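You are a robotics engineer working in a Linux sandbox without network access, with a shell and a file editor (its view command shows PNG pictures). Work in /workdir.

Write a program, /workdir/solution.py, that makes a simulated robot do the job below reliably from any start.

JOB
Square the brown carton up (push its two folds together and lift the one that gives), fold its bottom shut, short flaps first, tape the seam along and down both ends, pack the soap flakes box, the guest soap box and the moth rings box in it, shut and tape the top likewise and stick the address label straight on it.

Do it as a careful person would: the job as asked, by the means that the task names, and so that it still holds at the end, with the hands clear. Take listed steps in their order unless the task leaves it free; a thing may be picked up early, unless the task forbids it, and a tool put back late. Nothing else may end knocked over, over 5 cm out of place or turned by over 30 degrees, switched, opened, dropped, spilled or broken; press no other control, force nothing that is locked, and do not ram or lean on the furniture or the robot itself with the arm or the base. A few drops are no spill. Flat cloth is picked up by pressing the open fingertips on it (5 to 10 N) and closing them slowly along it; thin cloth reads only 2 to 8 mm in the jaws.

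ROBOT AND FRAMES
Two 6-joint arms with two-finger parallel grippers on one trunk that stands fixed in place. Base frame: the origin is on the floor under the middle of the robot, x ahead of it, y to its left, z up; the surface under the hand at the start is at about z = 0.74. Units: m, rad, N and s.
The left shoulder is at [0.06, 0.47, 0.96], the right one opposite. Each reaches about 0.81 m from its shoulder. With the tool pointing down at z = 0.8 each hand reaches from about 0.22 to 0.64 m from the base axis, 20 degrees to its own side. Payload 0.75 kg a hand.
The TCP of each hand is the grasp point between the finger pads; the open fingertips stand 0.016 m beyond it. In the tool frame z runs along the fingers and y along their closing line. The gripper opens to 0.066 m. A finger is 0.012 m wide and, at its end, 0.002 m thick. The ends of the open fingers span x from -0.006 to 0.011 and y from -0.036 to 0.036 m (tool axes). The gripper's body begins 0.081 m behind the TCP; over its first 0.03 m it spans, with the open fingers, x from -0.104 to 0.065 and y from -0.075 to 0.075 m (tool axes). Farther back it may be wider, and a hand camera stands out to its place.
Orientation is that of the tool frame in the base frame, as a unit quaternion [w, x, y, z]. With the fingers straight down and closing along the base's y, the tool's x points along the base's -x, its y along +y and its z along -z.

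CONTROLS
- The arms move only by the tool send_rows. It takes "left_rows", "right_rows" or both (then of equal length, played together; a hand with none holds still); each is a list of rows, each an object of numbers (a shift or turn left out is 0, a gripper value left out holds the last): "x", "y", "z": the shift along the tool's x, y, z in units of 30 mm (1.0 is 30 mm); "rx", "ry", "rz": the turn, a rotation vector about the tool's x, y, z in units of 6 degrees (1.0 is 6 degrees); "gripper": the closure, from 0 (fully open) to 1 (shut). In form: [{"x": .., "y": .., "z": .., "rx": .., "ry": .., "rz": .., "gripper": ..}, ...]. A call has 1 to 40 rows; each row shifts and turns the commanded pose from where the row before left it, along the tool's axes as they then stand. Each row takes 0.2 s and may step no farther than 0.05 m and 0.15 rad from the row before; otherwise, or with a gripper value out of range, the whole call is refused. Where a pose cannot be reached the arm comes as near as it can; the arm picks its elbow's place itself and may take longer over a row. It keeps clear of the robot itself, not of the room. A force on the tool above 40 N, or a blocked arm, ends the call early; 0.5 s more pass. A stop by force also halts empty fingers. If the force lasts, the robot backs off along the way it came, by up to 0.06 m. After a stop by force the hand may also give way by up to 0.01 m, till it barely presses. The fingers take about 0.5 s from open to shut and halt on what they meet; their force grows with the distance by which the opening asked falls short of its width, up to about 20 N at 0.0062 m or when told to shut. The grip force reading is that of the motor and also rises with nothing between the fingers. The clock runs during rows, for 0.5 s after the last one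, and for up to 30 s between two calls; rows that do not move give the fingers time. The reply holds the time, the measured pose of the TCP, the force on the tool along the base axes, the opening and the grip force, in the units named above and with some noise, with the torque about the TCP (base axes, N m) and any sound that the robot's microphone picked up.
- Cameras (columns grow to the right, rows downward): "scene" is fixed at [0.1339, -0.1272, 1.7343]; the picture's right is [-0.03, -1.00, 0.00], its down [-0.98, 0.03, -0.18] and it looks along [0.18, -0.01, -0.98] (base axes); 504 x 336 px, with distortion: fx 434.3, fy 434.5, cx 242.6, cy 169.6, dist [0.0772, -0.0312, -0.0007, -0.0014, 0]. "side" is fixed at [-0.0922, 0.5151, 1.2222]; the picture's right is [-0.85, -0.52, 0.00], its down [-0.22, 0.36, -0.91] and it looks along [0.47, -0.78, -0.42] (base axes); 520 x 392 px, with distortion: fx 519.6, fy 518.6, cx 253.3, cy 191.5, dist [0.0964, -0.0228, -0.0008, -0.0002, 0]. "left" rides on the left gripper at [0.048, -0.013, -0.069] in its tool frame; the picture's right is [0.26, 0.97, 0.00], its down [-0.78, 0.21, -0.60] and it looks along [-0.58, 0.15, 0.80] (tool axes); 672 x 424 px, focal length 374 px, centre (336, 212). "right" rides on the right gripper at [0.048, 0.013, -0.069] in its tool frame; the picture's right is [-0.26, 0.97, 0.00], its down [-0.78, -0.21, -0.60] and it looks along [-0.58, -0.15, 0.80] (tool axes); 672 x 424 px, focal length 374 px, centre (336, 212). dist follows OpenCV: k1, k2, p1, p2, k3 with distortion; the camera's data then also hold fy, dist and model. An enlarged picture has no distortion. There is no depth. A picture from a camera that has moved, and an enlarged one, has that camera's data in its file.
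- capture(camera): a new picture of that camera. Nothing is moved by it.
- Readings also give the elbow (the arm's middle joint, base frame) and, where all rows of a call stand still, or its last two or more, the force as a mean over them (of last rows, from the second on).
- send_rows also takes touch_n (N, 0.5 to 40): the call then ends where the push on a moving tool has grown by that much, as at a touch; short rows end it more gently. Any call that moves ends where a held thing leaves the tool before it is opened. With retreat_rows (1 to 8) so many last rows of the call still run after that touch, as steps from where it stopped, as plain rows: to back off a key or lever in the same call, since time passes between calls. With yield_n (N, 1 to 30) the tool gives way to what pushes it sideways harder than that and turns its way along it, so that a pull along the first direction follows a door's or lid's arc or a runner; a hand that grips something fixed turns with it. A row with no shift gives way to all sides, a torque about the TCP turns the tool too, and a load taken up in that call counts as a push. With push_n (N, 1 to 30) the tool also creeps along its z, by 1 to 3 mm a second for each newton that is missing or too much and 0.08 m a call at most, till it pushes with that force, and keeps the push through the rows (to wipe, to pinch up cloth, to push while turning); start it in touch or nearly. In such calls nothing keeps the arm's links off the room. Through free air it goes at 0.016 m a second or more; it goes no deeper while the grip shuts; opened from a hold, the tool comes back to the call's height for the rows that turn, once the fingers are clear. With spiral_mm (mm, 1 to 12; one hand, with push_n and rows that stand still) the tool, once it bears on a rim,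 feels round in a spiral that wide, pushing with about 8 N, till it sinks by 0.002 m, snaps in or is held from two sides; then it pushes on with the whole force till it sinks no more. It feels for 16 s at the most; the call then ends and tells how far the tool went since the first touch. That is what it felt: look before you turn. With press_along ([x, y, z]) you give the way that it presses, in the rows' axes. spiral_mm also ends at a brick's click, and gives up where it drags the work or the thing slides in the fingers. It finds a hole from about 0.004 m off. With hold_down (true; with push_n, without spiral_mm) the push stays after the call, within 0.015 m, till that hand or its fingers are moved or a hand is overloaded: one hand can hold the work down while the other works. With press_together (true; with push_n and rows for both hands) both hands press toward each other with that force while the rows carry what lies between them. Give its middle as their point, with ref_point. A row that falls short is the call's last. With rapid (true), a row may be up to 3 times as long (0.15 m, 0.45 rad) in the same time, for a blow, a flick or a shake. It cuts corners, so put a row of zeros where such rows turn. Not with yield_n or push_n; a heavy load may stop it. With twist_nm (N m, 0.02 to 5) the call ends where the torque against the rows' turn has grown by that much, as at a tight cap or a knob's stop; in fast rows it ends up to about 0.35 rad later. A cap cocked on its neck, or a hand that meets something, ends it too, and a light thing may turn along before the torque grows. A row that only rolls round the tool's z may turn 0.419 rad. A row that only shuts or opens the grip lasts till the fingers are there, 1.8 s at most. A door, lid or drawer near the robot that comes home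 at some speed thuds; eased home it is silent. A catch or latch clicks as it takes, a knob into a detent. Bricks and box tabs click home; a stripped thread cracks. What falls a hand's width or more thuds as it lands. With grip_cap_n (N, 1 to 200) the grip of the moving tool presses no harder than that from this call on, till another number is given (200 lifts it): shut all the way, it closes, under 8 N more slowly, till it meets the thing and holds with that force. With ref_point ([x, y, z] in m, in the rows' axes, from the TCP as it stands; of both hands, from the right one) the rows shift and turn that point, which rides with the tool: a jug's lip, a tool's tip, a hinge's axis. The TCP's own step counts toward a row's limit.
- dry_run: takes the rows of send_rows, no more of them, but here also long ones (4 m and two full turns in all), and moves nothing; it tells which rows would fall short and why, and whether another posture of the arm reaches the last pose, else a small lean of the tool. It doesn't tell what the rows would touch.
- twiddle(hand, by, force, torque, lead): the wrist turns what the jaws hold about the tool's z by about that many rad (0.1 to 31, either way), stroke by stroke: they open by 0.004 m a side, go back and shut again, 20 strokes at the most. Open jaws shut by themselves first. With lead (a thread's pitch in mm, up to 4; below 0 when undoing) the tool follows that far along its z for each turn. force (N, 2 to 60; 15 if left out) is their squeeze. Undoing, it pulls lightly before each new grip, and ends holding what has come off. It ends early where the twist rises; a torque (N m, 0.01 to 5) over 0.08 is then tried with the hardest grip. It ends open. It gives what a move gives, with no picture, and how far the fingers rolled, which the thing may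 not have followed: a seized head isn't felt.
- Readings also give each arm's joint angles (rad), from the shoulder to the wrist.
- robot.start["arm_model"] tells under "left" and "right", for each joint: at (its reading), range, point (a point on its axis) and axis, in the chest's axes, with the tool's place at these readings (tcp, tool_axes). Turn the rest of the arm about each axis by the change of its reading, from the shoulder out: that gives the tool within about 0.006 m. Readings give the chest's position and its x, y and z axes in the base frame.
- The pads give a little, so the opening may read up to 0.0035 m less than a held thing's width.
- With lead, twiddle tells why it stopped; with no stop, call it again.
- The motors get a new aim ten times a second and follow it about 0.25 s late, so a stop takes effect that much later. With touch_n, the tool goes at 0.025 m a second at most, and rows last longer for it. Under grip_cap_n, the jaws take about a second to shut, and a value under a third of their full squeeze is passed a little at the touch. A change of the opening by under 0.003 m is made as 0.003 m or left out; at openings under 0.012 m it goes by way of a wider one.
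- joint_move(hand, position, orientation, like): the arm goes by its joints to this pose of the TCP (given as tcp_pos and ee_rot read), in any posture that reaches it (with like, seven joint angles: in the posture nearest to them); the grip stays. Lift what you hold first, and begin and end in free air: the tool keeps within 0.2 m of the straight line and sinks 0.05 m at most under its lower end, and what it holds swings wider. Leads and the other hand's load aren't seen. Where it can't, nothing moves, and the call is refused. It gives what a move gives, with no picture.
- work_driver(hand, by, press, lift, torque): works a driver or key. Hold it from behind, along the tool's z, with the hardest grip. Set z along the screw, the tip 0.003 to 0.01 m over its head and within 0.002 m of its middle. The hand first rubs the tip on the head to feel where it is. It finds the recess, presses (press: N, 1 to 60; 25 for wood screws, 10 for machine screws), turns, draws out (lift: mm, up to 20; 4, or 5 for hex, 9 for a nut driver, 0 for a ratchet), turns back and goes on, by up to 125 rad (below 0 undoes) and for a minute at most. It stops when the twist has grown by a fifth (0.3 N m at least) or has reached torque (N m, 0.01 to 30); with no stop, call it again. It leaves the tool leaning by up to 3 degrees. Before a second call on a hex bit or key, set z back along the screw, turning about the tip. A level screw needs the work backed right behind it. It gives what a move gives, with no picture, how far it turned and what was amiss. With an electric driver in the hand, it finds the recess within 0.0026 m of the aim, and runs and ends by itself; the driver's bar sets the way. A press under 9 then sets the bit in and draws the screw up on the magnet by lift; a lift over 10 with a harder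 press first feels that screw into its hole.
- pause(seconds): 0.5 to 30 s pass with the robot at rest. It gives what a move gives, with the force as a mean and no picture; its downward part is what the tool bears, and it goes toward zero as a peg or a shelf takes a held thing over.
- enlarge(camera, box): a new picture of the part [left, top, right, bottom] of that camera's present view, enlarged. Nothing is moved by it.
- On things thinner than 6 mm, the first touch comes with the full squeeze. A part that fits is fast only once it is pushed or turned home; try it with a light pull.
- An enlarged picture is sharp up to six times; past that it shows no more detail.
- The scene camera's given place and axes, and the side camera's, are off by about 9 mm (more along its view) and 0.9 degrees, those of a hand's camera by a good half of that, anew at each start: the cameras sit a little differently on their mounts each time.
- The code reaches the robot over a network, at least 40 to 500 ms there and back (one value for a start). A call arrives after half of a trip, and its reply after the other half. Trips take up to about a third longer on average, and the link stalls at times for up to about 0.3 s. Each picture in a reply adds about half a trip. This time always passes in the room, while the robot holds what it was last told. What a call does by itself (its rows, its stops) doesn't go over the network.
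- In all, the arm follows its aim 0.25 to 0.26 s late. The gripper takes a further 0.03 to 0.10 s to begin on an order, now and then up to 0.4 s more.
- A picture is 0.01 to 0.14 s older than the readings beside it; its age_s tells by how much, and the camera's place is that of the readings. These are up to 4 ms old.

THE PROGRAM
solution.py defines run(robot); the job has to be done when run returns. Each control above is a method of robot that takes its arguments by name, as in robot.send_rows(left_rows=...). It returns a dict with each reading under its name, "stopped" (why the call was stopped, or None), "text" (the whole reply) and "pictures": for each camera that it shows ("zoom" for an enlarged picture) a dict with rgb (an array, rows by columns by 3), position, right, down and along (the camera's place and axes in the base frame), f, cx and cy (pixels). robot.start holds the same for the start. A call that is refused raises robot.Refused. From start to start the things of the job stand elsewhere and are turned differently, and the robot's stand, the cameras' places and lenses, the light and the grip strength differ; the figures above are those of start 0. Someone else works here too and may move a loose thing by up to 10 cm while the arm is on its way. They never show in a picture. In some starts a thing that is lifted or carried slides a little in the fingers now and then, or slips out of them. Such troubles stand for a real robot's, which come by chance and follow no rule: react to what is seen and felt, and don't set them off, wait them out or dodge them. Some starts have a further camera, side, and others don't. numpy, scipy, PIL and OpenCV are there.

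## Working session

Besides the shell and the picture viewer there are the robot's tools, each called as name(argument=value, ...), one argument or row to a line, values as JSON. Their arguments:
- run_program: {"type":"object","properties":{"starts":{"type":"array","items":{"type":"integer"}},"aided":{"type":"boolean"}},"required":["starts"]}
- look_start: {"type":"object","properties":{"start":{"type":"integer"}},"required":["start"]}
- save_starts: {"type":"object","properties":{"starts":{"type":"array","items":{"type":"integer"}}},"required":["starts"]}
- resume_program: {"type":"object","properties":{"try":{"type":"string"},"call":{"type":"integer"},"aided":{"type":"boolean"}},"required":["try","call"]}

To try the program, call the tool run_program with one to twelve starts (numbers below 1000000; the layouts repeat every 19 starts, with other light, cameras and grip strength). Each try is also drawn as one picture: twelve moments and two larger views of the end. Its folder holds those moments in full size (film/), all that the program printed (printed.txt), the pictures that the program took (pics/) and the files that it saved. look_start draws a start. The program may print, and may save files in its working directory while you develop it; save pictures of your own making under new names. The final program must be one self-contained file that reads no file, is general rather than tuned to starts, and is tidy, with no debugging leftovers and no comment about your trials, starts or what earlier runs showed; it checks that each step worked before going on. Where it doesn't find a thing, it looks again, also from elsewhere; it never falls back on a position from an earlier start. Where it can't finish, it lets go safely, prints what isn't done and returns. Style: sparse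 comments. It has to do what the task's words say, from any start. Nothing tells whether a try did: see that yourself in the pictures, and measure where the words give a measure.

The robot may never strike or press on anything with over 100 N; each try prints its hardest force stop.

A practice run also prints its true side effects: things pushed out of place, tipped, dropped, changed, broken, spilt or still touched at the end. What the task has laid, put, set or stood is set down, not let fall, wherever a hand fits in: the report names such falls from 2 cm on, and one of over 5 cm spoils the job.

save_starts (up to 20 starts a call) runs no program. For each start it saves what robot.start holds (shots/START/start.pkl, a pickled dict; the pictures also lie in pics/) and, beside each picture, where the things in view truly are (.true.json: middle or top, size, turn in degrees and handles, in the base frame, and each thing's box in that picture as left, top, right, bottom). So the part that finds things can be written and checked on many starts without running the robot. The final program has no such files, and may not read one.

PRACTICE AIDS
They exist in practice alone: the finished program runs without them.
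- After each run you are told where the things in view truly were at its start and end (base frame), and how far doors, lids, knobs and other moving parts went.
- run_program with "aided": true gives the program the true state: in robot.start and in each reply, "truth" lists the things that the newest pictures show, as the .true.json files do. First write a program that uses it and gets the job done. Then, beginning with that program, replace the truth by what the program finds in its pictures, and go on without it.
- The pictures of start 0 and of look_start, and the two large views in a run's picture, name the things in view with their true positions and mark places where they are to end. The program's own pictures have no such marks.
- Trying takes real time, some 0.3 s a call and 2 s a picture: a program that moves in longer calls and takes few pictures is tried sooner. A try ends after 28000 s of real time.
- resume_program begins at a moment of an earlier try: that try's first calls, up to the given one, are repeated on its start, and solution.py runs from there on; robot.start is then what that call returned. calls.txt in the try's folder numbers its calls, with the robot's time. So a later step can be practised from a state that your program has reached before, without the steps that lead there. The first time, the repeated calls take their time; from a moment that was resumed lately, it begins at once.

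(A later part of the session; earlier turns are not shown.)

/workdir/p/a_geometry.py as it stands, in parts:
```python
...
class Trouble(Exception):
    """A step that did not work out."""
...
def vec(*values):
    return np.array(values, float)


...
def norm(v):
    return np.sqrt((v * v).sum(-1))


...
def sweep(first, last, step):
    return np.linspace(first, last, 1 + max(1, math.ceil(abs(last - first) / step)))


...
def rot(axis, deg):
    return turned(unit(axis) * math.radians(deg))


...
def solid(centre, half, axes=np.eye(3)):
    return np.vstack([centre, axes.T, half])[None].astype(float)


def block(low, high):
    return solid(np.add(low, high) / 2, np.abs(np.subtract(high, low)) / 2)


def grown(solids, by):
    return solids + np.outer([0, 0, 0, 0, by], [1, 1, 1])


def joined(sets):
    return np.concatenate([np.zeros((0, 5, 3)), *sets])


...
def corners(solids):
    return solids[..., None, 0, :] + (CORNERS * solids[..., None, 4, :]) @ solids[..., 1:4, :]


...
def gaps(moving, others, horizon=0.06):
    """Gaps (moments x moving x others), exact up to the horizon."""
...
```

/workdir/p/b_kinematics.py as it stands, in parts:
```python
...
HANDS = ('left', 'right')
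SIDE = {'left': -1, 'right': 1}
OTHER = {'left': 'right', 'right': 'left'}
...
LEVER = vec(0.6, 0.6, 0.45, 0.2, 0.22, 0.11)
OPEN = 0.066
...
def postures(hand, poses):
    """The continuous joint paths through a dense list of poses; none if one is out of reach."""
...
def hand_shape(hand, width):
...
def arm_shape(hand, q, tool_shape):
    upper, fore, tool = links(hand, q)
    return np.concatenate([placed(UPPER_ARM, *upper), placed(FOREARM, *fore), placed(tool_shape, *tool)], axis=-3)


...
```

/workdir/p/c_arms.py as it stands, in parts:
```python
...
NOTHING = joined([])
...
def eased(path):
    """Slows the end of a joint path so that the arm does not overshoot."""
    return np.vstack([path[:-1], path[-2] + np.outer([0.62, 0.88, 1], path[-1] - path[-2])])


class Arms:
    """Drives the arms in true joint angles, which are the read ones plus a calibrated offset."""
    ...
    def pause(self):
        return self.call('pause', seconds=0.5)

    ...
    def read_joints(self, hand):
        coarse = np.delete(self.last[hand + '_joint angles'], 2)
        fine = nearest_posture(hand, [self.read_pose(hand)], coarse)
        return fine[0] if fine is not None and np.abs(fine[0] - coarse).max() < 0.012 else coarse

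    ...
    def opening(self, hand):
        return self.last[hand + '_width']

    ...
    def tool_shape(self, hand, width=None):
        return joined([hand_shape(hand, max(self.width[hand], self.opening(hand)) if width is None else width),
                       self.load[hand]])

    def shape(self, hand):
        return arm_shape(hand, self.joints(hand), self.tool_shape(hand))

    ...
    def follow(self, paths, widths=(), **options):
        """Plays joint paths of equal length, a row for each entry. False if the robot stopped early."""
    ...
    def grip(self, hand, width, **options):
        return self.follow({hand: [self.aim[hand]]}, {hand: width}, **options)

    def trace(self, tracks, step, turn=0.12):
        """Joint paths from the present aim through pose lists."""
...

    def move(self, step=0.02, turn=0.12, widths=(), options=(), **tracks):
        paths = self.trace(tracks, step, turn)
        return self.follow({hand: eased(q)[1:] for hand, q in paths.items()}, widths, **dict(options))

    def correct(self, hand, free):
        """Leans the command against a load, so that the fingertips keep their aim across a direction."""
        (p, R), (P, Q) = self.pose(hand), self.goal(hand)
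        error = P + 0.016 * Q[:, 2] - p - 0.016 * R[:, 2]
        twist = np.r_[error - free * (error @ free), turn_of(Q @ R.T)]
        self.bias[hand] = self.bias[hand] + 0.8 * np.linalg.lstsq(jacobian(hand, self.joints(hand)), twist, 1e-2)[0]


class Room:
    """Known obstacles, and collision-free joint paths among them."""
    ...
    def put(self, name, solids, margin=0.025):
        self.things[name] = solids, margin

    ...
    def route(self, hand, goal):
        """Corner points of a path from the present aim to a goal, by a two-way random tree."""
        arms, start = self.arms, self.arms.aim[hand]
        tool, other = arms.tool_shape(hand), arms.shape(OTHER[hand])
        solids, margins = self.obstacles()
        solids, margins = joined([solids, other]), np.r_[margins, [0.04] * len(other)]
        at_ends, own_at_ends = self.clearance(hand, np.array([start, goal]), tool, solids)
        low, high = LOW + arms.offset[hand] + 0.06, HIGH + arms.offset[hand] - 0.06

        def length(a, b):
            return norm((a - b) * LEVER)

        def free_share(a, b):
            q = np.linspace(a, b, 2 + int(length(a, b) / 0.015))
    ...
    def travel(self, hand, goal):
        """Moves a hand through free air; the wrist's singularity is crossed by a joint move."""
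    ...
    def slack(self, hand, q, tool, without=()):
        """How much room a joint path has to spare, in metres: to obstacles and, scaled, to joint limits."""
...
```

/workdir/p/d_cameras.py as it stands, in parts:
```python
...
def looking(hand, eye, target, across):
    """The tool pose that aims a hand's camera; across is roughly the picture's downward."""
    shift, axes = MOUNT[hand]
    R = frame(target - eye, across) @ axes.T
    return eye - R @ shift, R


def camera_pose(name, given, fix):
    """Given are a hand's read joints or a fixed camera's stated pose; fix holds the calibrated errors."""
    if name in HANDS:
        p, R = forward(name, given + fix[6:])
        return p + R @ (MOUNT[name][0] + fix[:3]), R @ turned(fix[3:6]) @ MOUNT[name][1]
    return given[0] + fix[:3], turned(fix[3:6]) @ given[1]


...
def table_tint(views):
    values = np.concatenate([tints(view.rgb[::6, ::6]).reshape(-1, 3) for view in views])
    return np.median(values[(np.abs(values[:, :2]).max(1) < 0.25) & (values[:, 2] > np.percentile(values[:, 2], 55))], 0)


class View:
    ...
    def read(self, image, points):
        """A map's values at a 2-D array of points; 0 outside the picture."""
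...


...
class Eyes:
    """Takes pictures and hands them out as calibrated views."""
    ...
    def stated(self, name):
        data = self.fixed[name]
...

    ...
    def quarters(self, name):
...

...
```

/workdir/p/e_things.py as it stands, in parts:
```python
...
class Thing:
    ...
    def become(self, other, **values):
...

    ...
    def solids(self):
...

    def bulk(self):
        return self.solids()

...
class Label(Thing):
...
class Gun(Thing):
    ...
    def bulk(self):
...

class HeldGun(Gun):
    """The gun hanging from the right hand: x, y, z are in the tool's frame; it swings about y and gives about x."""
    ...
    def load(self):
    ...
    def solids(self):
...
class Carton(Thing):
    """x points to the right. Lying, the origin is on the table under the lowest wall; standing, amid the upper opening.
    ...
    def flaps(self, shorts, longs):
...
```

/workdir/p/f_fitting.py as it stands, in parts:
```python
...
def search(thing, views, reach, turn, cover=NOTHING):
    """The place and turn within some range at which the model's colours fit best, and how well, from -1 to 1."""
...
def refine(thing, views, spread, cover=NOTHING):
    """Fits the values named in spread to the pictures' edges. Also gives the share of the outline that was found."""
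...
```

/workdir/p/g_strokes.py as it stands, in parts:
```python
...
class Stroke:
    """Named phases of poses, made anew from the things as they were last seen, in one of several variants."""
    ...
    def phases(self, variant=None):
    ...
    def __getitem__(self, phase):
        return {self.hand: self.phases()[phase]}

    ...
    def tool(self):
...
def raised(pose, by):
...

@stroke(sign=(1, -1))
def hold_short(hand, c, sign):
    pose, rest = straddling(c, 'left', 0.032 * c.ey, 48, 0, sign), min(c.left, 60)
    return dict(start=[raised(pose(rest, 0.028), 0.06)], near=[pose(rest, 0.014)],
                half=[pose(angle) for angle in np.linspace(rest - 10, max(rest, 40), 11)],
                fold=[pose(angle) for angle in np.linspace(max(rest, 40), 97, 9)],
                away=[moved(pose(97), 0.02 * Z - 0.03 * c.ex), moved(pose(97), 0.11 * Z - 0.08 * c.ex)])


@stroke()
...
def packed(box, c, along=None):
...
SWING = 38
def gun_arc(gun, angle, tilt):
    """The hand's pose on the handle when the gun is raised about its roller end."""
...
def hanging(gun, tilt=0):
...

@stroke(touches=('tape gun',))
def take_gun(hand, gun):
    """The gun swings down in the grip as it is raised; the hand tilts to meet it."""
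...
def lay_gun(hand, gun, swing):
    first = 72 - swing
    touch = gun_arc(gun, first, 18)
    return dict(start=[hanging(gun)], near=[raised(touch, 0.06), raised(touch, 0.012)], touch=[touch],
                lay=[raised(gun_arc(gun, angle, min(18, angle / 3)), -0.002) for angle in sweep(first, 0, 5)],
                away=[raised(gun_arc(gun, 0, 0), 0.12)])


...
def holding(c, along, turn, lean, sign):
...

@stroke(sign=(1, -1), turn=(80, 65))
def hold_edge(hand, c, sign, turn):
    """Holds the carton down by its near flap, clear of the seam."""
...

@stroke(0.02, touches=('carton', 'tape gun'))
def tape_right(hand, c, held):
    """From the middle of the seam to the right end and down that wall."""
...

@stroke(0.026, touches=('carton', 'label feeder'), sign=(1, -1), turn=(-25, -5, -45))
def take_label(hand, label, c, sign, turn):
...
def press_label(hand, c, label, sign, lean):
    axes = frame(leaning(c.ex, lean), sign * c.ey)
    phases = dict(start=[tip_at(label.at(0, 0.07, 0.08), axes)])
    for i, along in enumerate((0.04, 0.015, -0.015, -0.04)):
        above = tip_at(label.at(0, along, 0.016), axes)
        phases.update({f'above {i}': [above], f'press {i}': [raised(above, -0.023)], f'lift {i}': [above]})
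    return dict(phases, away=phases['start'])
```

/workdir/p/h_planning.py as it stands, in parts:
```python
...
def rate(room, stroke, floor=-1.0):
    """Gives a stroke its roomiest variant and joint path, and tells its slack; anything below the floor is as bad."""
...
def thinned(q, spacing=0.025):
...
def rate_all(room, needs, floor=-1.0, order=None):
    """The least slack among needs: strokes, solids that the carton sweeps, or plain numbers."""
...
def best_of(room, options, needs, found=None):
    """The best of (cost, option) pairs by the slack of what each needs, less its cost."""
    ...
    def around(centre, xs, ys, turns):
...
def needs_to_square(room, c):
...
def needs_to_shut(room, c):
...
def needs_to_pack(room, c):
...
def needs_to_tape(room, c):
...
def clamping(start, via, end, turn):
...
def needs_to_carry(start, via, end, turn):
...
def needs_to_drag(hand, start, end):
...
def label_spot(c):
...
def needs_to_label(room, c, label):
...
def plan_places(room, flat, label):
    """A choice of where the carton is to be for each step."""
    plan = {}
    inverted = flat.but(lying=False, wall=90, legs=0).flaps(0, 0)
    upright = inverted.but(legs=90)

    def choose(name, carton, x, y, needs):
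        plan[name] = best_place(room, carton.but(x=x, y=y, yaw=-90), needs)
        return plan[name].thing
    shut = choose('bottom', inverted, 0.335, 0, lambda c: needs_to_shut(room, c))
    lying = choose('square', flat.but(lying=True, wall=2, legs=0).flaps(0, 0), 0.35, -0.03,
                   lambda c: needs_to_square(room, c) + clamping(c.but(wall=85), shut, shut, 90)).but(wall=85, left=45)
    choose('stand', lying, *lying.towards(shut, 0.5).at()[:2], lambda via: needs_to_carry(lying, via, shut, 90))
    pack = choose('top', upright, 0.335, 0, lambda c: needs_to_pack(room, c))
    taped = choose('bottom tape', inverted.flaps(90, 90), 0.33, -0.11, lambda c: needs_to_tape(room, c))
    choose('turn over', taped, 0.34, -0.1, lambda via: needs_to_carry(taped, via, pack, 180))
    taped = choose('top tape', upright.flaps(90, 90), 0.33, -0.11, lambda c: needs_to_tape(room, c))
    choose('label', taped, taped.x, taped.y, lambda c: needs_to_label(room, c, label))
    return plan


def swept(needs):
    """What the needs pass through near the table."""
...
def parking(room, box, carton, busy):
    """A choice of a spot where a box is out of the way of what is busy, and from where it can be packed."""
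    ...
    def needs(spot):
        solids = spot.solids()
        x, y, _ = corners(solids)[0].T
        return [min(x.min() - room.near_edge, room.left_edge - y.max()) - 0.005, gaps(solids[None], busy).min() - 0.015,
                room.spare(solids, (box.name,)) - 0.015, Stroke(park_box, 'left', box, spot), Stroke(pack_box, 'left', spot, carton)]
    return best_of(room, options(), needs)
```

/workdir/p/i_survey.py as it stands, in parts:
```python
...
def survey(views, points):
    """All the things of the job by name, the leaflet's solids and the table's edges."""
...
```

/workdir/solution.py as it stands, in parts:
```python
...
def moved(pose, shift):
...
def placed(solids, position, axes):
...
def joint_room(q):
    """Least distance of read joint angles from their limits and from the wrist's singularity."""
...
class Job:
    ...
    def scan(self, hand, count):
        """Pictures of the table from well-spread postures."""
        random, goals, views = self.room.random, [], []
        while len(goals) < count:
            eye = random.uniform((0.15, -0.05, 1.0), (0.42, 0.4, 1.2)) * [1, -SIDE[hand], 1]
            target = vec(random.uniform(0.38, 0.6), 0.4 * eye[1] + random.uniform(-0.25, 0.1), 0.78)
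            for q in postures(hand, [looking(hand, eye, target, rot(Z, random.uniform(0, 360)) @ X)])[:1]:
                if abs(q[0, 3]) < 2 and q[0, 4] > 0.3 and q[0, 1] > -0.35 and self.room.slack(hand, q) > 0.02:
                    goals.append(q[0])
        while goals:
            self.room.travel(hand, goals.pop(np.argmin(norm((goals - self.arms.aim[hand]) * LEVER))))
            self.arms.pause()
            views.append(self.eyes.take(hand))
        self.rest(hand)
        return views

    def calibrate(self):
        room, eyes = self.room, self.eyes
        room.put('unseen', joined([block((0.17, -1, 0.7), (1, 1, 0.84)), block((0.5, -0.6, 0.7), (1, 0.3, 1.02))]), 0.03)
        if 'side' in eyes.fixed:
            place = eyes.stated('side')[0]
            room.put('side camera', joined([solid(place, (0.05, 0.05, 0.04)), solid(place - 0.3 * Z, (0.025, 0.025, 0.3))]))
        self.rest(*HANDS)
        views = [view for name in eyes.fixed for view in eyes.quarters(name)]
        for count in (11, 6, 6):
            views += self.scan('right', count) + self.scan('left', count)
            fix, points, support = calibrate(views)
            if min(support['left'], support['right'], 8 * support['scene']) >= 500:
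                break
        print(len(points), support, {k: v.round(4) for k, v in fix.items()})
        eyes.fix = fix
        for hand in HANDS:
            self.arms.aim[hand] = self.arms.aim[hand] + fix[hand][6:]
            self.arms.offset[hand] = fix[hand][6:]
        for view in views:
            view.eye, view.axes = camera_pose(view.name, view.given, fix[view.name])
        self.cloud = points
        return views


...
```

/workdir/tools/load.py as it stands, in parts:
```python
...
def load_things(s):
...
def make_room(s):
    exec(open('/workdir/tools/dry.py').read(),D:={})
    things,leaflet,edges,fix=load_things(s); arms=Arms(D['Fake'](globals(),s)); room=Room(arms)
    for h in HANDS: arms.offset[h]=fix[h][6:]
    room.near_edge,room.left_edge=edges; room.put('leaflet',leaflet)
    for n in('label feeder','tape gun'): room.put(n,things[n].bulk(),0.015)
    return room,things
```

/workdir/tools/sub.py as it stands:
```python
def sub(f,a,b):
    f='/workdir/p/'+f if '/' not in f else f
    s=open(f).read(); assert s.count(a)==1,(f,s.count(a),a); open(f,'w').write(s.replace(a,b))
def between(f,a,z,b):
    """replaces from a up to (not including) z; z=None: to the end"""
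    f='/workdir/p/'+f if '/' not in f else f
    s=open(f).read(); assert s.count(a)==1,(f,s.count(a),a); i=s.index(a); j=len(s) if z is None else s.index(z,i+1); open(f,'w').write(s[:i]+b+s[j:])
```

```bash
cd /workdir; python - <<'EOF'
exec(open('/workdir/tools/sub.py').read())
H='h_planning.py'
sub(H,"lambda via: needs_to_carry(taped, via, pack, 180))","lambda via: needs_to_carry(via, via, pack, 180))")
sub(H,"Stroke(park_box, 'left', box, spot), Stroke(pack_box","Stroke(park_box, 'left', spot, spot), Stroke(pack_box")
sub('c_arms.py',"np.r_[margins, [0.04] * len(other)]","np.r_[np.maximum(margins, 0.022), [0.04] * len(other)]")
EOF
cat > p/k_job.py <<'EOF'
# ---------------------------------------------------------------- looking and moving on purpose

class Worker:
    """Keeps track of the things and carries out strokes."""

    def __init__(self, robot):
        self.arms = Arms(robot)
        self.room, self.eyes = Room(self.arms), Eyes(self.arms)
        self.things, self.held = {}, None

    def rest(self, *hands):
        """Takes hands high up beside their shoulders, out of the way."""
        self.update()
        for hand in hands:
            places = [vec(waist, -0.2, 1.35, 0, 1.9, waist) for waist in (-0.25, 0, 0.25)]
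            self.room.travel(hand, max(places, key=lambda q: min(self.room.slack(hand, q[None], self.arms.tool_shape(hand)), 0.01)))

    def scan(self, hand, count):
        """Pictures of the table from well-spread postures."""
        random, goals, views = self.room.random, [], []
        while len(goals) < count:
            eye = random.uniform((0.15, -0.05, 1.0), (0.42, 0.4, 1.2)) * [1, -SIDE[hand], 1]
            target = vec(random.uniform(0.38, 0.6), 0.4 * eye[1] + random.uniform(-0.25, 0.1), 0.78)
            for q in postures(hand, [looking(hand, eye, target, rot(Z, random.uniform(0, 360)) @ X)])[:1]:
                if abs(q[0, 3]) < 2 and q[0, 4] > 0.3 and q[0, 1] > -0.35 and self.room.slack(hand, q, hand_shape(hand, OPEN)) > 0.02:
                    goals.append(q[0])
        while goals:
            self.room.travel(hand, goals.pop(np.argmin(norm((goals - self.arms.aim[hand]) * LEVER))))
            self.arms.pause()
            views.append(self.eyes.take(hand))
        self.rest(hand)
        return views

    def calibrate(self):
        """Finds the errors of the joints and cameras; gives the calibrated views and the points seen in them."""
        arms, room, eyes = self.arms, self.room, self.eyes
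        room.put('unseen', joined([block((0.17, -1, 0.7), (1, 1, 0.84)), block((0.5, -0.6, 0.7), (1, 0.3, 1.02))]), 0.03)
        if 'side' in eyes.fixed:
            place = eyes.stated('side')[0]
            room.put('side camera', joined([solid(place, (0.05, 0.05, 0.04)), solid(place - 0.3 * Z, (0.025, 0.025, 0.3))]))
        self.rest(*HANDS)
        views = [view for name in eyes.fixed for view in eyes.quarters(name)]
        for count in (11, 6, 6):
            views += self.scan('right', count) + self.scan('left', count)
            fix, points, support = calibrate(views)
            if min(support['left'], support['right'], 8 * support['scene']) >= 500:
                break
        arms.pause()
        views += [eyes.take(hand) for hand in HANDS]
        eyes.fix = fix
        eyes.white = {name: table_tint([view for view in views if view.name == name]) for name in fix}
        for hand in HANDS:
            arms.aim[hand] = arms.aim[hand] + fix[hand][6:] - arms.offset[hand]
            arms.offset[hand] = fix[hand][6:]
        for view in views:
            view.eye, view.axes = camera_pose(view.name, view.given, fix[view.name])
            view.white = eyes.white[view.name]
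        return [view for view in views if view.name != 'side'], points

    def update(self):
        for name, thing in self.things.items():
            self.room.put(name, thing.bulk(), 0.025 if name == 'carton' else 0.015)
        if self.held:
            self.room.put(self.held.name, NOTHING)

    def cover(self, thing):
        return joined(other.solids() for name, other in self.things.items()
                      if name != thing.name and not (self.held and name == self.held.name))

    def views_of(self, thing, border):
        """New pictures from all cameras that have a thing in sight."""
        self.arms.pause()
        points = corners(grown(thing.solids(), border)).reshape(-1, 3)
        views = [self.eyes.around('scene', points)]
        for hand in HANDS:
            eye, axes = camera_pose(hand, self.arms.read_joints(hand), self.eyes.fix[hand])
            local = (points - eye) @ axes
            if ((np.abs(local[:, :2]) < local[:, 2:] * [0.85, 0.53]).all(1) & (local[:, 2] < 0.55)).mean() > 0.2:
                views.append(self.eyes.take(hand))
        return [view for view in views if view]

    def look(self, thing, **spread):
        """Fits a thing to new pictures, if need be over a wider range. Tells how far off it was."""
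        cover, before = self.cover(thing), corners(thing.solids())
        for reach, turn in ((0.018, 8), (0.13, 45)):
            views = self.views_of(thing, reach)
            guess, share = refine(search(thing, views, reach, turn, cover)[0], views, PLACE | spread, cover)
            if share > 0.45:
                thing.become(guess)
                self.update()
                return norm(corners(thing.solids()) - before).mean()
        raise Trouble(f'the {thing.name} is not to be seen')

    def check(self, thing, **spread):
        if self.look(thing, **spread) > 0.025:
            raise Trouble(f'the {thing.name} has moved')

    def watch(self, thing, hands=HANDS):
        self.ready(*(Stroke(watch, hand, thing) for hand in hands))

    def ready(self, *strokes, busy=()):
        """Brings hands to the starts of their strokes, and an idle hand out of their way."""
        arms, room = self.arms, self.room
        self.update()
        for stroke in strokes:
            if rate(room, stroke) < -0.006:
                raise Trouble(f'no room for the {stroke.hand} hand to work')
        waiting = [hand for hand in HANDS if hand not in busy]
        for stroke in strokes:
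            hand, other = stroke.hand, OTHER[stroke.hand]
            waiting.remove(hand)
            path = stroke.path if len(strokes) == 1 else stroke.path[:1]
            if other in waiting and gaps(arm_shape(hand, thinned(path), stroke.tool()), arms.shape(other)).min() < 0.045:
                self.rest(other)
            if not len(arms.load[hand]) and arms.width[hand] != stroke.make.width:
                arms.grip(hand, stroke.make.width, grip_cap_n=200)
            room.travel(hand, stroke.path[0])

    def do(self, phase, *strokes, step=0.02, turn=0.12):
        self.move({stroke.hand: stroke[phase] for stroke in strokes}, step, turn)

    def move(self, tracks, step=0.02, turn=0.12):
        if not self.arms.move(tracks, step, turn):
            raise Trouble('a hand was stopped')


EOF
cat > p/l_steps.py <<'EOF'
# ---------------------------------------------------------------- the job

FLAPS = dict.fromkeys(SIDES, 8)


class Job(Worker):
    carton = property(lambda self: self.things['carton'])
    gun = property(lambda self: self.things['tape gun'])

    def prepare(self):
        self.things, leaflet, (self.room.near_edge, self.room.left_edge) = survey(*self.calibrate())
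        del self.room.things['unseen']
        self.room.put('leaflet', leaflet)
        feeder = self.things['label feeder']
        self.label = Label(x=feeder.x, y=feeder.y, z=feeder.z, yaw=feeder.yaw)
        for thing in (feeder, self.gun):
            self.room.put(thing.name, thing.bulk(), 0.015)
        self.plan, self.parked = plan_places(self.room, self.carton, self.label), []

    def clear_table(self):
        """Stands the boxes aside, the one that is easiest to grip first."""
        pack = self.plan['top'].thing
        while len(self.parked) < len(BOXES):
            self.update()
            box = max((self.things[name] for name in BOXES if name not in self.parked),
                      key=lambda box: rate(self.room, Stroke(park_box, 'left', box, box)))
            later = [Stroke(pack_box, 'left', self.things[name], pack) for name in self.parked]
            rate_all(self.room, later)
            busy = joined([swept(later), *(swept(self.plan[name].needs) for name in self.plan if name not in ('label', 'top tape'))])
            spot = parking(self.room, box, pack, busy).thing
            self.handle(Stroke(park_box, 'left', box, spot), spot)
            self.parked.append(box.name)

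    def handle(self, stroke, target):
        arms, box = self.arms, stroke.things[0]
        self.ready(stroke)
        self.check(box)
        self.do('near', stroke)
        self.check(box)
        self.do('around', stroke, step=0.01)
        arms.grip('left', 0, grip_cap_n=12)
        for phase, step in (('lift', 0.025), ('go', 0.025), ('over', 0.02), ('above', 0.015), ('down', 0.004)):
            if abs(arms.opening('left') - box.size[0]) > 0.007:
                raise Trouble(f'the {box.name} is not in the hand')
            self.do(phase, stroke, step=step)
        arms.grip('left', box.size[0] + 0.008)
        self.do('out', stroke, step=0.01)
        self.do('away', stroke, step=0.025)
        box.become(target)
        self.look(box)

    def bring(self, name, needs):
        """Moves the carton to its planned place, unless it has room enough where it is."""
        c, place = self.carton, self.plan[name]
        target = c.but(x=place.thing.x, y=place.thing.y, yaw=place.thing.yaw)
        for tolerance in (0.003, 0.007, 0.012):
            self.update()
            if rate_all(self.room, needs(c)) >= min(0.011, place.slack) - tolerance:
                return
            if c.lying or min(c.near, c.far) > 25:
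                self.drag(target)
            else:
                self.carry(c.but(), target, 0)
        raise Trouble('the carton does not come to its place')

    def drag(self, target):
        c = self.carton
        stroke = best_of(self.room, enumerate_costs(HANDS), lambda hand: needs_to_drag(hand, c, target)).needs[-1]
        self.ready(stroke)
        self.check(c)
        self.do('near', stroke)
        self.do('press', stroke, step=0.005)
        self.do('go', stroke, step=0.012, turn=0.06)
        self.do('away', stroke, step=0.012)
        c.become(c, x=target.x, y=target.y, yaw=target.yaw)
        self.look(c)

    def carry(self, via, end, turn):
        c = self.carton
        strokes = clamping(c, via, end, turn)
        self.ready(*strokes)
        self.check(c)
        for phase, step in (('near', 0.025), ('clamp', 0.005), ('lift', 0.008), ('go', 0.02), ('lower', 0.004), ('free', 0.008),
                            ('away', 0.025)):
            self.do(phase, *strokes, step=step, turn=0.105)
        c.become(end)
        self.look(c, wall=5, **FLAPS)

    def square(self):
        arms, c = self.arms, self.carton
        via, end = self.plan['stand'].thing, self.plan['bottom'].thing
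        self.bring('square', lambda c: needs_to_square(self.room, c) + needs_to_carry(c.but(wall=85, left=45), via, end, 90))
        left, right = both = Stroke(stop_fold, 'left', c), Stroke(lift_fold, 'right', c)
        self.ready(*both)
        self.check(c)
        for phase, step in (('near', 0.02), ('down', 0.004), ('squeeze', 0.005)):
            self.do(phase, *both, step=step)
        for one, other in zip(left['open'], right['open']):
            arms.correct('left', Z)
            arms.correct('right', c.ex)
            self.move({'left': [one], 'right': [other]}, 0.008)
        arms.relax()
        self.do('upright', *both, step=0.012)
        c.wall = 90
        self.do('away', left, step=0.015)
        self.check(c, wall=5)
        stroke = Stroke(brace, 'left', c)
        self.ready(stroke, busy=['right'])
        self.do('near', stroke)
        self.do('fold', stroke, step=0.009)
        self.do('away', stroke)
        self.do('lift', right, step=0.008)
        self.do('away', right)
        c.become(c, wall=85, left=50)
        self.look(c, wall=5, left=8)

    def stand(self):
        self.carry(self.plan['stand'].thing, self.plan['bottom'].thing.but(wall=76, left=self.carton.left), 90)

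    def shut(self, place):
        """Folds the short flaps, keeps them down, and folds the long ones over them."""
        arms, c = self.arms, self.carton
        self.bring(place, lambda c: needs_to_shut(self.room, c))
        left, right = both = Stroke(hold_short, 'left', c), Stroke(span_shorts, 'right', c)
        self.ready(*both)
        self.check(c, wall=3, **FLAPS)
        self.do('near', *both)
        for hands in ([left], [right]) if c.left > 30 else (both,):
            self.do('half', *hands, step=0.008)
            self.do('fold', *hands, step=0.008)
        self.do('span', right, step=0.005, turn=0.05)
        self.do('away', left, step=0.012)
        c.become(c, wall=90, left=90, right=90)
        pinch = Stroke(pinch_long, 'left', c)
        self.ready(pinch, busy=['right'])
        self.check(c, wall=2, **FLAPS)
        self.do('near', pinch)
        self.do('around', pinch, step=0.015)
        arms.grip('left', 0)
        self.do('fold', pinch, step=0.008, turn=0.14)
        self.do('back', pinch, step=0.01, turn=0.14)
        arms.grip('left', 0.03)
        self.do('away', pinch)
        c.near = 34
        hold = Stroke(hold_long, 'left', c)
        self.ready(hold, busy=['right'])
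        self.check(c, wall=2, **FLAPS)
        self.do('near', hold, step=0.012)
        self.do('fold', hold, step=0.008)
        c.near = 90
        self.do('away', right, step=0.012)
        push = Stroke(push_long, 'right', c)
        self.ready(push, busy=['left'])
        self.check(c, wall=2, **FLAPS)
        self.do('near', push)
        self.do('fold', push, step=0.008)
        self.do('away', hold, push, step=0.012)
        c.become(c, near=46, far=52, left=87, right=87)
        self.watch(c)
        self.look(c, wall=2, **FLAPS)
        if min(c.near, c.far) < 30:
            raise Trouble('the long flaps stand open')

    def take_gun(self):
        arms, gun = self.arms, self.gun
        stroke = Stroke(take_gun, 'right', gun)
        self.ready(stroke)
        self.check(gun)
        self.do('near', stroke)
        self.check(gun)
        self.do('around', stroke, step=0.012)
        arms.grip('right', 0)
        self.do('lift', stroke, step=0.025)
        self.do('hang', stroke, turn=0.08)
        self.held = HeldGun(z=0.006)
        self.measure_gun()
        if abs(self.held.swing) > 10:
            tilt = math.copysign(SWING + self.held.swing, self.held.swing)
            self.move({'right': [hanging(gun, tilt), hanging(gun)]}, turn=0.08)
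            self.held.swing = 0
            self.measure_gun()

    def measure_gun(self):
        arms, held = self.arms, self.held
        if abs(arms.opening('right') - 0.021) > 0.005:
            raise Trouble('the tape gun is not in the hand')
        arms.pause()
        arms.load['right'], held.tool = NOTHING, arms.pose('right')
        views = [self.eyes.take('right')]
        fits = (refine(held.but(swing=held.swing + more), views, dict(x=0.003, z=0.004, swing=5)) for more in sweep(-24, 24, 6))
        held.become(max(fits, key=lambda pair: pair[1])[0])
        arms.load['right'] = held.load()

    def lay_gun(self):
        arms = self.arms
        stroke = Stroke(lay_gun, 'right', self.gun, self.held.swing)
        self.ready(stroke)
        self.do('near', stroke)
        self.do('touch', stroke, step=0.004)
        self.do('lay', stroke, step=0.022)
        arms.grip('right', OPEN)
        arms.load['right'], self.held = NOTHING, None
        self.do('away', stroke)
        self.look(self.gun)

    def fetch_gun(self, place):
        self.bring(place, lambda c: needs_to_tape(self.room, c))
        self.take_gun()

    def tape_right(self):
        arms, c = self.arms, self.carton
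        hold, roll = Stroke(hold_end, 'left', c), Stroke(tape_right, 'right', c, self.held)
        self.ready(hold)
        self.check(c, near=8, far=8)
        self.do('near', hold)
        self.do('press', hold, step=0.008)
        c.become(c.flaps(90, 89))
        self.check(c)
        self.ready(roll, busy=['left'])
        for phase, step in (('near', 0.02), ('press', 0.004), ('top', 0.009), ('edge', 0.008)):
            self.do(phase, roll, step=step)
        arms.heard = ''
        for i, pose in enumerate(roll['land']):
            stuck = 'rip' in arms.heard
            self.move({'right': [pose]}, 0.004)
            if stuck:
                break
        self.move({'right': [roll['wall'][-1 - i]]}, 0.006)
        self.do('away', roll, step=0.015)
        self.do('away', hold, step=0.015)
        self.look(c, near=8, far=8)

    def tape_left(self):
        c = self.carton
        self.measure_gun()
        hold, roll = Stroke(hold_edge, 'left', c), Stroke(tape_left, 'right', c, self.held)
        self.ready(hold)
        self.check(c)
        self.do('near', hold)
        self.do('press', hold, step=0.005)
        self.ready(roll, busy=['left'])
        for phase, step in (('near', 0.015), ('press', 0.004), ('wall', 0.006), ('edge', 0.006), ('top', 0.009), ('away', 0.015)):
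            self.do(phase, roll, step=step)
        self.do('away', hold, step=0.012)
        self.look(c, near=8, far=8)

    def turn_over(self):
        via, end = self.plan['turn over'].thing, self.plan['top'].thing
        self.bring('turn over', lambda c: needs_to_carry(c, via, end, 180))
        self.carry(via, end, 180)

    def spread(self):
        c = self.carton
        self.bring('top', lambda c: needs_to_pack(self.room, c))
        for make, rests in ((spread_short, dict(left=-26, right=-26)), (spread_long, dict(near=-23, far=-23))):
            both = [Stroke(make, hand, c) for hand in HANDS]
            self.ready(*both)
            self.check(c, **FLAPS)
            for phase, step in (('near', 0.02), ('enter', 0.012), ('bend', 0.008), ('away', 0.018)):
                self.do(phase, *both, step=step)
            c.become(c, **rests)
            self.look(c, **FLAPS)

    def pack(self, name):
        box, c = self.things[name], self.carton
        self.look(c, **FLAPS)
        self.handle(Stroke(pack_box, 'left', box, c), packed(box, c))

    def stick_label(self):
        arms, c, label = self.arms, self.carton, self.label
        self.bring('label', lambda c: needs_to_label(self.room, c, label))
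        take, press = Stroke(take_label, 'left', label, c), Stroke(press_label, 'right', c, label_spot(c))
        self.ready(take)
        self.check(c)
        self.look(label)
        self.do('near', take)
        self.check(label)
        self.do('around', take, step=0.008)
        arms.grip('left', 0)
        self.do('peel', take, step=0.008)
        self.do('go', take)
        self.do('lay', take, step=0.008)
        self.ready(press, busy=['left'])
        for i in range(4):
            self.do(f'above {i}', press, step=0.015)
            self.do(f'press {i}', press, step=0.004)
            if i == 0:
                arms.grip('left', 0.007)
                self.do('out', take, step=0.005)
                self.do('away', take)
            self.do(f'lift {i}', press, step=0.008)
        self.do('away', press)
        self.watch(c)
        self.look(label_spot(c))

    def steps(self):
        def taping(end):
            return [(f'take the tape gun for the {end}', self.fetch_gun, f'{end} tape'),
                    (f'tape the {end} to the right', self.tape_right), (f'tape the {end} from the left', self.tape_left),
                    ('put the tape gun back', self.lay_gun)]
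        return [('find the things', self.prepare), ('stand the boxes aside', self.clear_table),
                ('square the carton up', self.square), ('stand it on its head', self.stand),
                ('fold the bottom shut', self.shut, 'bottom'), *taping('bottom'),
                ('turn the carton over', self.turn_over), ('spread the top flaps', self.spread),
                *((f'pack the {name}', self.pack, name) for name in BOXES),
                ('fold the top shut', self.shut, 'top'), *taping('top'),
                ('stick the label on', self.stick_label), ('take the hands away', self.rest, *HANDS)]


EOF
python - <<'EOF'
exec(open('/workdir/tools/sub.py').read())
sub('g_strokes.py','return {self.hand: self.phases()[phase]}','return self.phases()[phase]')
between('c_arms.py','    def move(self, step','    def correct','''    def move(self, tracks, step, turn):
        return self.follow({hand: eased(q)[1:] for hand, q in self.trace(tracks, step, turn).items()})

    def relax(self):
        self.bias = {hand: np.zeros(6) for hand in HANDS}

''')
sub('l_steps.py','enumerate_costs(HANDS)','[(0, hand) for hand in HANDS]')
EOF
rm p/x_survey.py
```

```text
(no output)
```

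```bash
cd /workdir; python - <<'EOF'
exec(open('/workdir/tools/sub.py').read())
sub('l_steps.py','''            self.do('fold', *hands, step=0.008)
''','''            self.do('fold', *hands, step=0.008)
            if hands == [left]:
                c.become(c, wall=88, left=90)
                self.check(c, wall=3, right=8)
''')
EOF
cat > tools/dryrun.py <<'EOF'
exec(open('/workdir/tools/load.py').read())
exec(''.join(open(f).read() for f in sorted(glob.glob('/workdir/p/[k-l]_*.py'))))
exec(open('/workdir/tools/dry.py').read(),D:={})
for s in map(int,sys.argv[1:]):
    things,leaflet,edges,fix=load_things(s); r=D['Fake'](globals(),s); job=Job(r); A=job.arms
    job.calibrate=lambda: (job.room.put('unseen',NOTHING),job.rest(*HANDS)); survey=lambda *a: (things,leaflet,edges)
    job.look=lambda t,**k: job.update() or 0
    def mg(): A.load['right']=job.held.load()
    job.measure_gun=mg; cur={}; low={}
    h0=job.handle
    def handle(st,t): cur['w']=st.things[0].size[0]; h0(st,t); cur.pop('w')
    job.handle=handle; A.opening=lambda h: max(r.w[h],cur.get('w',0) if h=='left' else 0)
    d0=job.do
    def do(ph,*st,**k): cur['ph']=st[0].make.__name__+'.'+ph; d0(ph,*st,**k); cur['ph']='after '+cur['ph']
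    job.do=do
    def hook():
        a,b=(arm_shape(h,r.q[h],A.tool_shape(h)) for h in HANDS); g=gaps(a[None],b).min(); k=cur.get('ph'); low[k]=min(low.get(k,1),g)
    r.hook=hook; t=time.time()
    for what,step,*args in job.steps():
        try: step(*args)
        except Trouble as e: print(s,'TROUBLE',what,e,cur); break
    print(s,'clock',round(r.clock),'calls',r.calls,'cpu',round(time.time()-t),'hand gaps',{k:round(v*1000) for k,v in low.items() if v<0.028})
EOF
(OMP_NUM_THREADS=1 timeout 570 python tools/dryrun.py 1 > /tmp/o1 2>&1 &  OMP_NUM_THREADS=1 timeout 570 python tools/dryrun.py 7 > /tmp/o2 2>&1; wait); tail -n 8 /tmp/o1 /tmp/o2 | cut -c1-430
```

```text
==> /tmp/o1 <==
1 TROUBLE put the tape gun back no room for the right hand to work {'ph': 'after hold_edge.away'}
1 clock 388 calls 159 cpu 6 hand gaps {'span_shorts.span': 19, 'hold_short.away': 20, 'hold_long.fold': 16, 'span_shorts.away': 23, 'push_long.fold': 23, 'hold_long.away': 23, 'tape_right.near': 25, 'tape_right.press': 20, 'tape_right.top': 25, 'tape_left.near': 13, 'tape_left.press': -2, 'tape_left.wall': -4, 'tape_left.edge': -1, 'tape_left.top': 4, 'tape_left.away': 18}

==> /tmp/o2 <==
7 TROUBLE take the tape gun for the top the carton does not come to its place {'ph': 'after drag.away'}
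7 clock 745 calls 306 cpu 8 hand gaps {'span_shorts.span': 15, 'hold_short.away': 20, 'hold_long.fold': 16, 'span_shorts.away': 23, 'push_long.fold': 23, 'hold_long.away': 23, 'tape_right.near': 25, 'tape_right.press': 20, 'tape_right.top': 25, 'tape_left.near': 13, 'tape_left.press': -2, 'tape_left.wall': -4, 'tape_left.edge': -1, 'tape_left.top': 4, 'tape_left.away': 18}
```

```bash
cd /workdir; cat > /tmp/t2.py <<'EOF'
exec(open('/workdir/tools/load.py').read())
room,T=make_room(1)
c=Carton(lying=False,wall=90,x=0.35,y=-0.145,yaw=-90).flaps(90,90); held=HeldGun(z=0.006)
r=Stroke(tape_left,'right',c,held); print(rate(room,r)); R=arm_shape('right',r.path,r.tool())
h=Stroke(hold_edge,'left',c); rate(room,h); print(h.variant)
for v in hold_edge.variants:
    P=h.phases(v)['press'][0]; L=placed(h.tool(),*moved(P,0.02*Z)); g=gaps(R,L); i=np.unravel_index(g.argmin(),g.shape); print(v,g.min().round(4),i,len(R),R.shape,rate(room,Stroke(stroke(**{k:(a,) for k,a in v.items()})(lambda *a,**k: hold_edge(*a,**k)),'left',c)).round(3))
g=T['tape gun']; s=Stroke(lay_gun,'right',g,0); print(vars(g),rate(room,s))
q=s.path; print(joint_room(q), q.min(0),q.max(0))
EOF
python /tmp/t2.py 2>&1 | cut -c1-220; grep -n "def H\|H(" src/e8.py src/e7.py | head; grep -l "skew\|-5" runs/064*/solution.py; grep -n "def N\|def H\|N(" runs/064_start6/solution.py | head -8 | cut -c1-260
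```

```text
0.015
{'sign': 1, 'turn': 65}
{'sign': 1, 'turn': 80} 0.0072 (np.int64(19), np.int64(26), np.int64(6)) 42 (42, 27, 5, 3) 0.013
{'sign': 1, 'turn': 65} -0.001 (np.int64(18), np.int64(26), np.int64(6)) 42 (42, 27, 5, 3) 0.015
{'sign': -1, 'turn': 80} 0.0076 (np.int64(19), np.int64(26), np.int64(5)) 42 (42, 27, 5, 3) 0.011
{'sign': -1, 'turn': 65} -0.001 (np.int64(18), np.int64(26), np.int64(5)) 42 (42, 27, 5, 3) 0.015
{'x': np.float64(0.48799116994347463), 'y': np.float64(-0.5447924023974331), 'yaw': np.float64(-6.9659295681438484), 'z': np.float64(0.7390539362030026)} -1.0
Traceback (most recent call last):
  File "/tmp/t2.py", line 9, in <module>
    q=s.path; print(joint_room(q), q.min(0),q.max(0))
                    ~~~~~~~~~~^^^
  File "<string>", line 256, in joint_room
TypeError: unsupported operand type(s) for -: 'NoneType' and 'float'
src/e8.py:11:    b.by('left',0.08*Z-0.04*ex); b.goto('left',H(-0.04,0.1),H(-0.04,0)); b.move(left=H(-0.04,0.05)); b.move(left=H(-0.04,0.002),step=0.008); b.rep('left'); look_('held')
src/e8.py:13:    b.move(left=H(-0.04,0.002),step=0.01); b.rep('left'); b.move(left=H(-0.04,0.1),step=0.015); look_('dragged',('scene',))
runs/064_start6/solution.py
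355:    def H(x,z,az,lean=45): M=rot(Z,az); return tip(P(x,0,z),frame(-Z*cos(lean)+M@ex*sin(lean),M@ey))
373:    b.move(left=shift(H(-0.12,0.06,60),-0.15*ey)); b.move(left=N(0.05,0.05)); b.move(left=N(0.02)); b.move(left=N(-0.025),step=0.006); b.rep('left')
380:    b.move(left=N(0.06,0.03),step=0.015); b.jmove(left=look('left',P(-0.28,-0.03,0.06),P(-0.108,0,-0.02),-Z)); b.cap('left'); b.mark('taped')
```

```bash
cd /workdir; sed -n 352,381p runs/064_start6/solution.py | cut -c1-250; python - <<'EOF'
exec(open('/workdir/tools/load.py').read())
for s in range(12):
    room,T=make_room(s); g=T['tape gun']
    print(s,round(g.x,3),round(g.y,3),round(g.yaw),'leaf',corners(room.things['leaflet'][0])[0,:,0].min().round(2),[round(1000*rate(room,k)) for k in (Stroke(take_gun,'right',g),Stroke(lay_gun,'right',g,0))])
EOF
```

```text
    O,Q=A([0.318,-0.112,0.912]),rot(Z,-90); ex,ey=Q[:,0],Q[:,1]; P=lambda x,y,z: O+Q@[x,y,z]; WALLS[:]=O,Q
    def look_(t,c=('scene',),x=0):
        b.rep('right',t); st(b,t,c,P(x,0,0.0),0.14); gun(b,t,0)
    def H(x,z,az,lean=45): M=rot(Z,az); return tip(P(x,0,z),frame(-Z*cos(lean)+M@ex*sin(lean),M@ey))
    def G(x,z,phi,a,press,give=6.2):
        n=-ex*cos(a)+Z*sin(a); return gun_pose(b,P(x,0,z)+n*(0.0125-press),phi,ex,give)
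    b.mem['give']=6
    if STAGE=='moved':
        b.move(right=G(0.12,0.1,45,90,0,0))
        b.goto('left',H(-0.1,0.12,0,42),H(-0.08,0,0,42)); b.move(left=H(-0.08,0.055,0,42)); b.move(left=H(-0.08,-0.012,0,42),step=0.008); b.rep('left')
        b.move(right=G(-0.02,0.015,45,90,0,0),step=0.025); b.move(right=G(-0.02,0.0015,45,90,0.012),step=0.006)
        b.play({'right':[G(x,0.0015,ip(x,[0.03,0.108],[45,60]),90,0.012) for x in lin(-0.02,0.108,14)]}); b.mark('end')
        b.move(right=G(0.122,0.004,65,135,0,4),step=0.008); b.move(right=G(0.118,-0.014,78,180,0,3),step=0.01); look_('out',('side',),0.1)
        b.move(right=G(0.108,-0.01,78,180,0.008,3),step=0.004); look_('land',('side',),0.1)
        b.move(right=G(0.108,-0.04,78,180,0.008,3),step=0.006); look_('down',('side',),0.1)
        b.move(right=G(0.16,-0.02,60,180,0,0),step=0.015); b.move(right=G(0.2,0.05,35,180,0,0),step=0.015); look_('away',('side',),0.05)
        b.move(left=H(-0.1,0.05,0,42),step=0.015); b.mark('tacked')
    O=A([0.319,-0.109,0.912])
    N=lambda z,d=0: shift(H(-0.035,z,80,47),(-0.05-d)*ey)
    def W(z,phi,a,press,give=6.2,x=-0.108):
        n=-ex*cos(a)+Z*sin(a); return gun_pose(b,P(x,0,z)+n*(0.0125-press),phi,rot(Z,-5*cos(a))@ex,give)
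    b.move(left=shift(H(-0.12,0.06,60),-0.15*ey)); b.move(left=N(0.05,0.05)); b.move(left=N(0.02)); b.move(left=N(-0.025),step=0.006); b.rep('left')
    b.move(right=G(0.0,0.04,30,90,0,0)); b.move(right=G(-0.135,0.03,28,0,0,0)); b.move(right=W(-0.04,17,0,0,0,-0.118),step=0.02)
    b.move(right=W(-0.04,16,0,0.018),step=0.006); look_('wall',x=-0.05)
    b.play({'right':[W(z,ip(z,[-0.04,0],[16,21]),0,0.018) for z in lin(-0.04,0,8)]}); look_('up',x=-0.05)
    b.play({'right':[W(0.0015,21,a,ip(a,[0,90],[0.018,0.01])) for a in lin(0,90,8)]}); look_('edge',x=-0.05)
    b.play({'right':[G(x,0.0015,ip(x,[-0.108,0],[21,30]),90,0.012) for x in lin(-0.108,0,12)]}); look_('end')
    b.move(right=G(0.1,0.08,40,90,0,0),step=0.015); look_('away',('side','scene'))
    b.move(left=N(0.06,0.03),step=0.015); b.jmove(left=look('left',P(-0.28,-0.03,0.06),P(-0.108,0,-0.02),-Z)); b.cap('left'); b.mark('taped')
0 0.299 -0.608 -22 leaf 0.5 [15, 15]
1 0.488 -0.545 -7 leaf 0.58 [15, -1000]
2 0.353 -0.48 -12 leaf 0.53 [15, 15]
3 0.35 -0.422 -20 leaf 0.52 [15, 15]
4 0.398 -0.538 -23 leaf 0.56 [15, 15]
5 0.346 -0.503 2 leaf 0.47 [15, 15]
6 0.287 -0.485 1 leaf 0.57 [15, 15]
7 0.293 -0.632 -12 leaf 0.53 [15, 15]
8 0.325 -0.582 0 leaf 0.56 [15, 15]
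9 0.39 -0.623 20 leaf 0.46 [15, 15]
10 0.291 -0.493 -19 leaf 0.57 [15, 15]
11 0.488 -0.52 25 leaf 0.61 [15, -1000]
```

```bash
cd /workdir; python - <<'EOF'
exec(open('/workdir/tools/sub.py').read())
G='g_strokes.py'
between(G,"@stroke(touches=('tape gun',))\ndef lay_gun","                away=[raised(gun_arc(gun, 0, 0), 0.12)]",'''@stroke(touches=('tape gun',), tilt=(20, 30))
def lay_gun(hand, gun, swing, tilt):
    first = 90 - tilt - swing
    touch = gun_arc(gun, first, tilt)
    return dict(start=[hanging(gun)], near=[raised(touch, 0.06), raised(touch, 0.012)], touch=[touch],
                lay=[raised(gun_arc(gun, angle, tilt * angle / first), -0.002) for angle in sweep(first, 0, 5)],
''')
between(G,"@stroke(sign=(1, -1), turn=(80, 65))","@stroke(0.02, touches=('carton', 'tape gun'))\ndef tape_right",'''@stroke(sign=(1, -1))
def hold_edge(hand, c, sign):
    """Holds the carton down by its near flap, clear of the seam."""
    pose = holding(c, -0.035, 80, 47, sign)
    return dict(start=[pose(0.08, -0.1)], near=[pose(0.025, -0.052)], press=[pose(-0.025, -0.052)],
                away=[pose(0.02, -0.052), pose(0.08, -0.1)])


''')
L='l_steps.py'
sub(L,'''        self.handle(Stroke(pack_box, 'left', box, c), packed(box, c))
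''','''        self.handle(Stroke(pack_box, 'left', box, c), packed(box, c))

    def check_contents(self):
        self.watch(self.carton)
        for name in BOXES:
            self.look(self.things[name])
        for name in BOXES:
            del self.things[name], self.room.things[name]
''')
sub(L,'''                ('fold the top shut',''','''                ('check what is packed', self.check_contents), ('fold the top shut',''')
EOF
(OMP_NUM_THREADS=1 timeout 570 python tools/dryrun.py 1 0 2 3 4 5 > /tmp/o1 2>&1 &  OMP_NUM_THREADS=1 timeout 570 python tools/dryrun.py 7 6 8 9 10 11 > /tmp/o2 2>&1; wait); cat /tmp/o1 /tmp/o2 | sed "s/'span_shorts.span.*'tape_left.away': [0-9]*//" | cut -c1-330
```

```text
1 clock 883 calls 360 cpu 8 hand gaps {}
0 clock 885 calls 360 cpu 12 hand gaps {}
2 clock 881 calls 361 cpu 9 hand gaps {}
3 TROUBLE stand the boxes aside no room for the left hand to work {'ph': 'after park_box.away', 'w': 0.048}
3 clock 56 calls 30 cpu 22 hand gaps {}
4 clock 872 calls 356 cpu 8 hand gaps {}
5 clock 876 calls 360 cpu 8 hand gaps {}
7 clock 879 calls 360 cpu 8 hand gaps {}
6 clock 880 calls 364 cpu 11 hand gaps {}
8 clock 898 calls 361 cpu 8 hand gaps {}
9 clock 878 calls 360 cpu 10 hand gaps {}
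10 clock 876 calls 360 cpu 8 hand gaps {}
11 clock 885 calls 364 cpu 8 hand gaps {}
```

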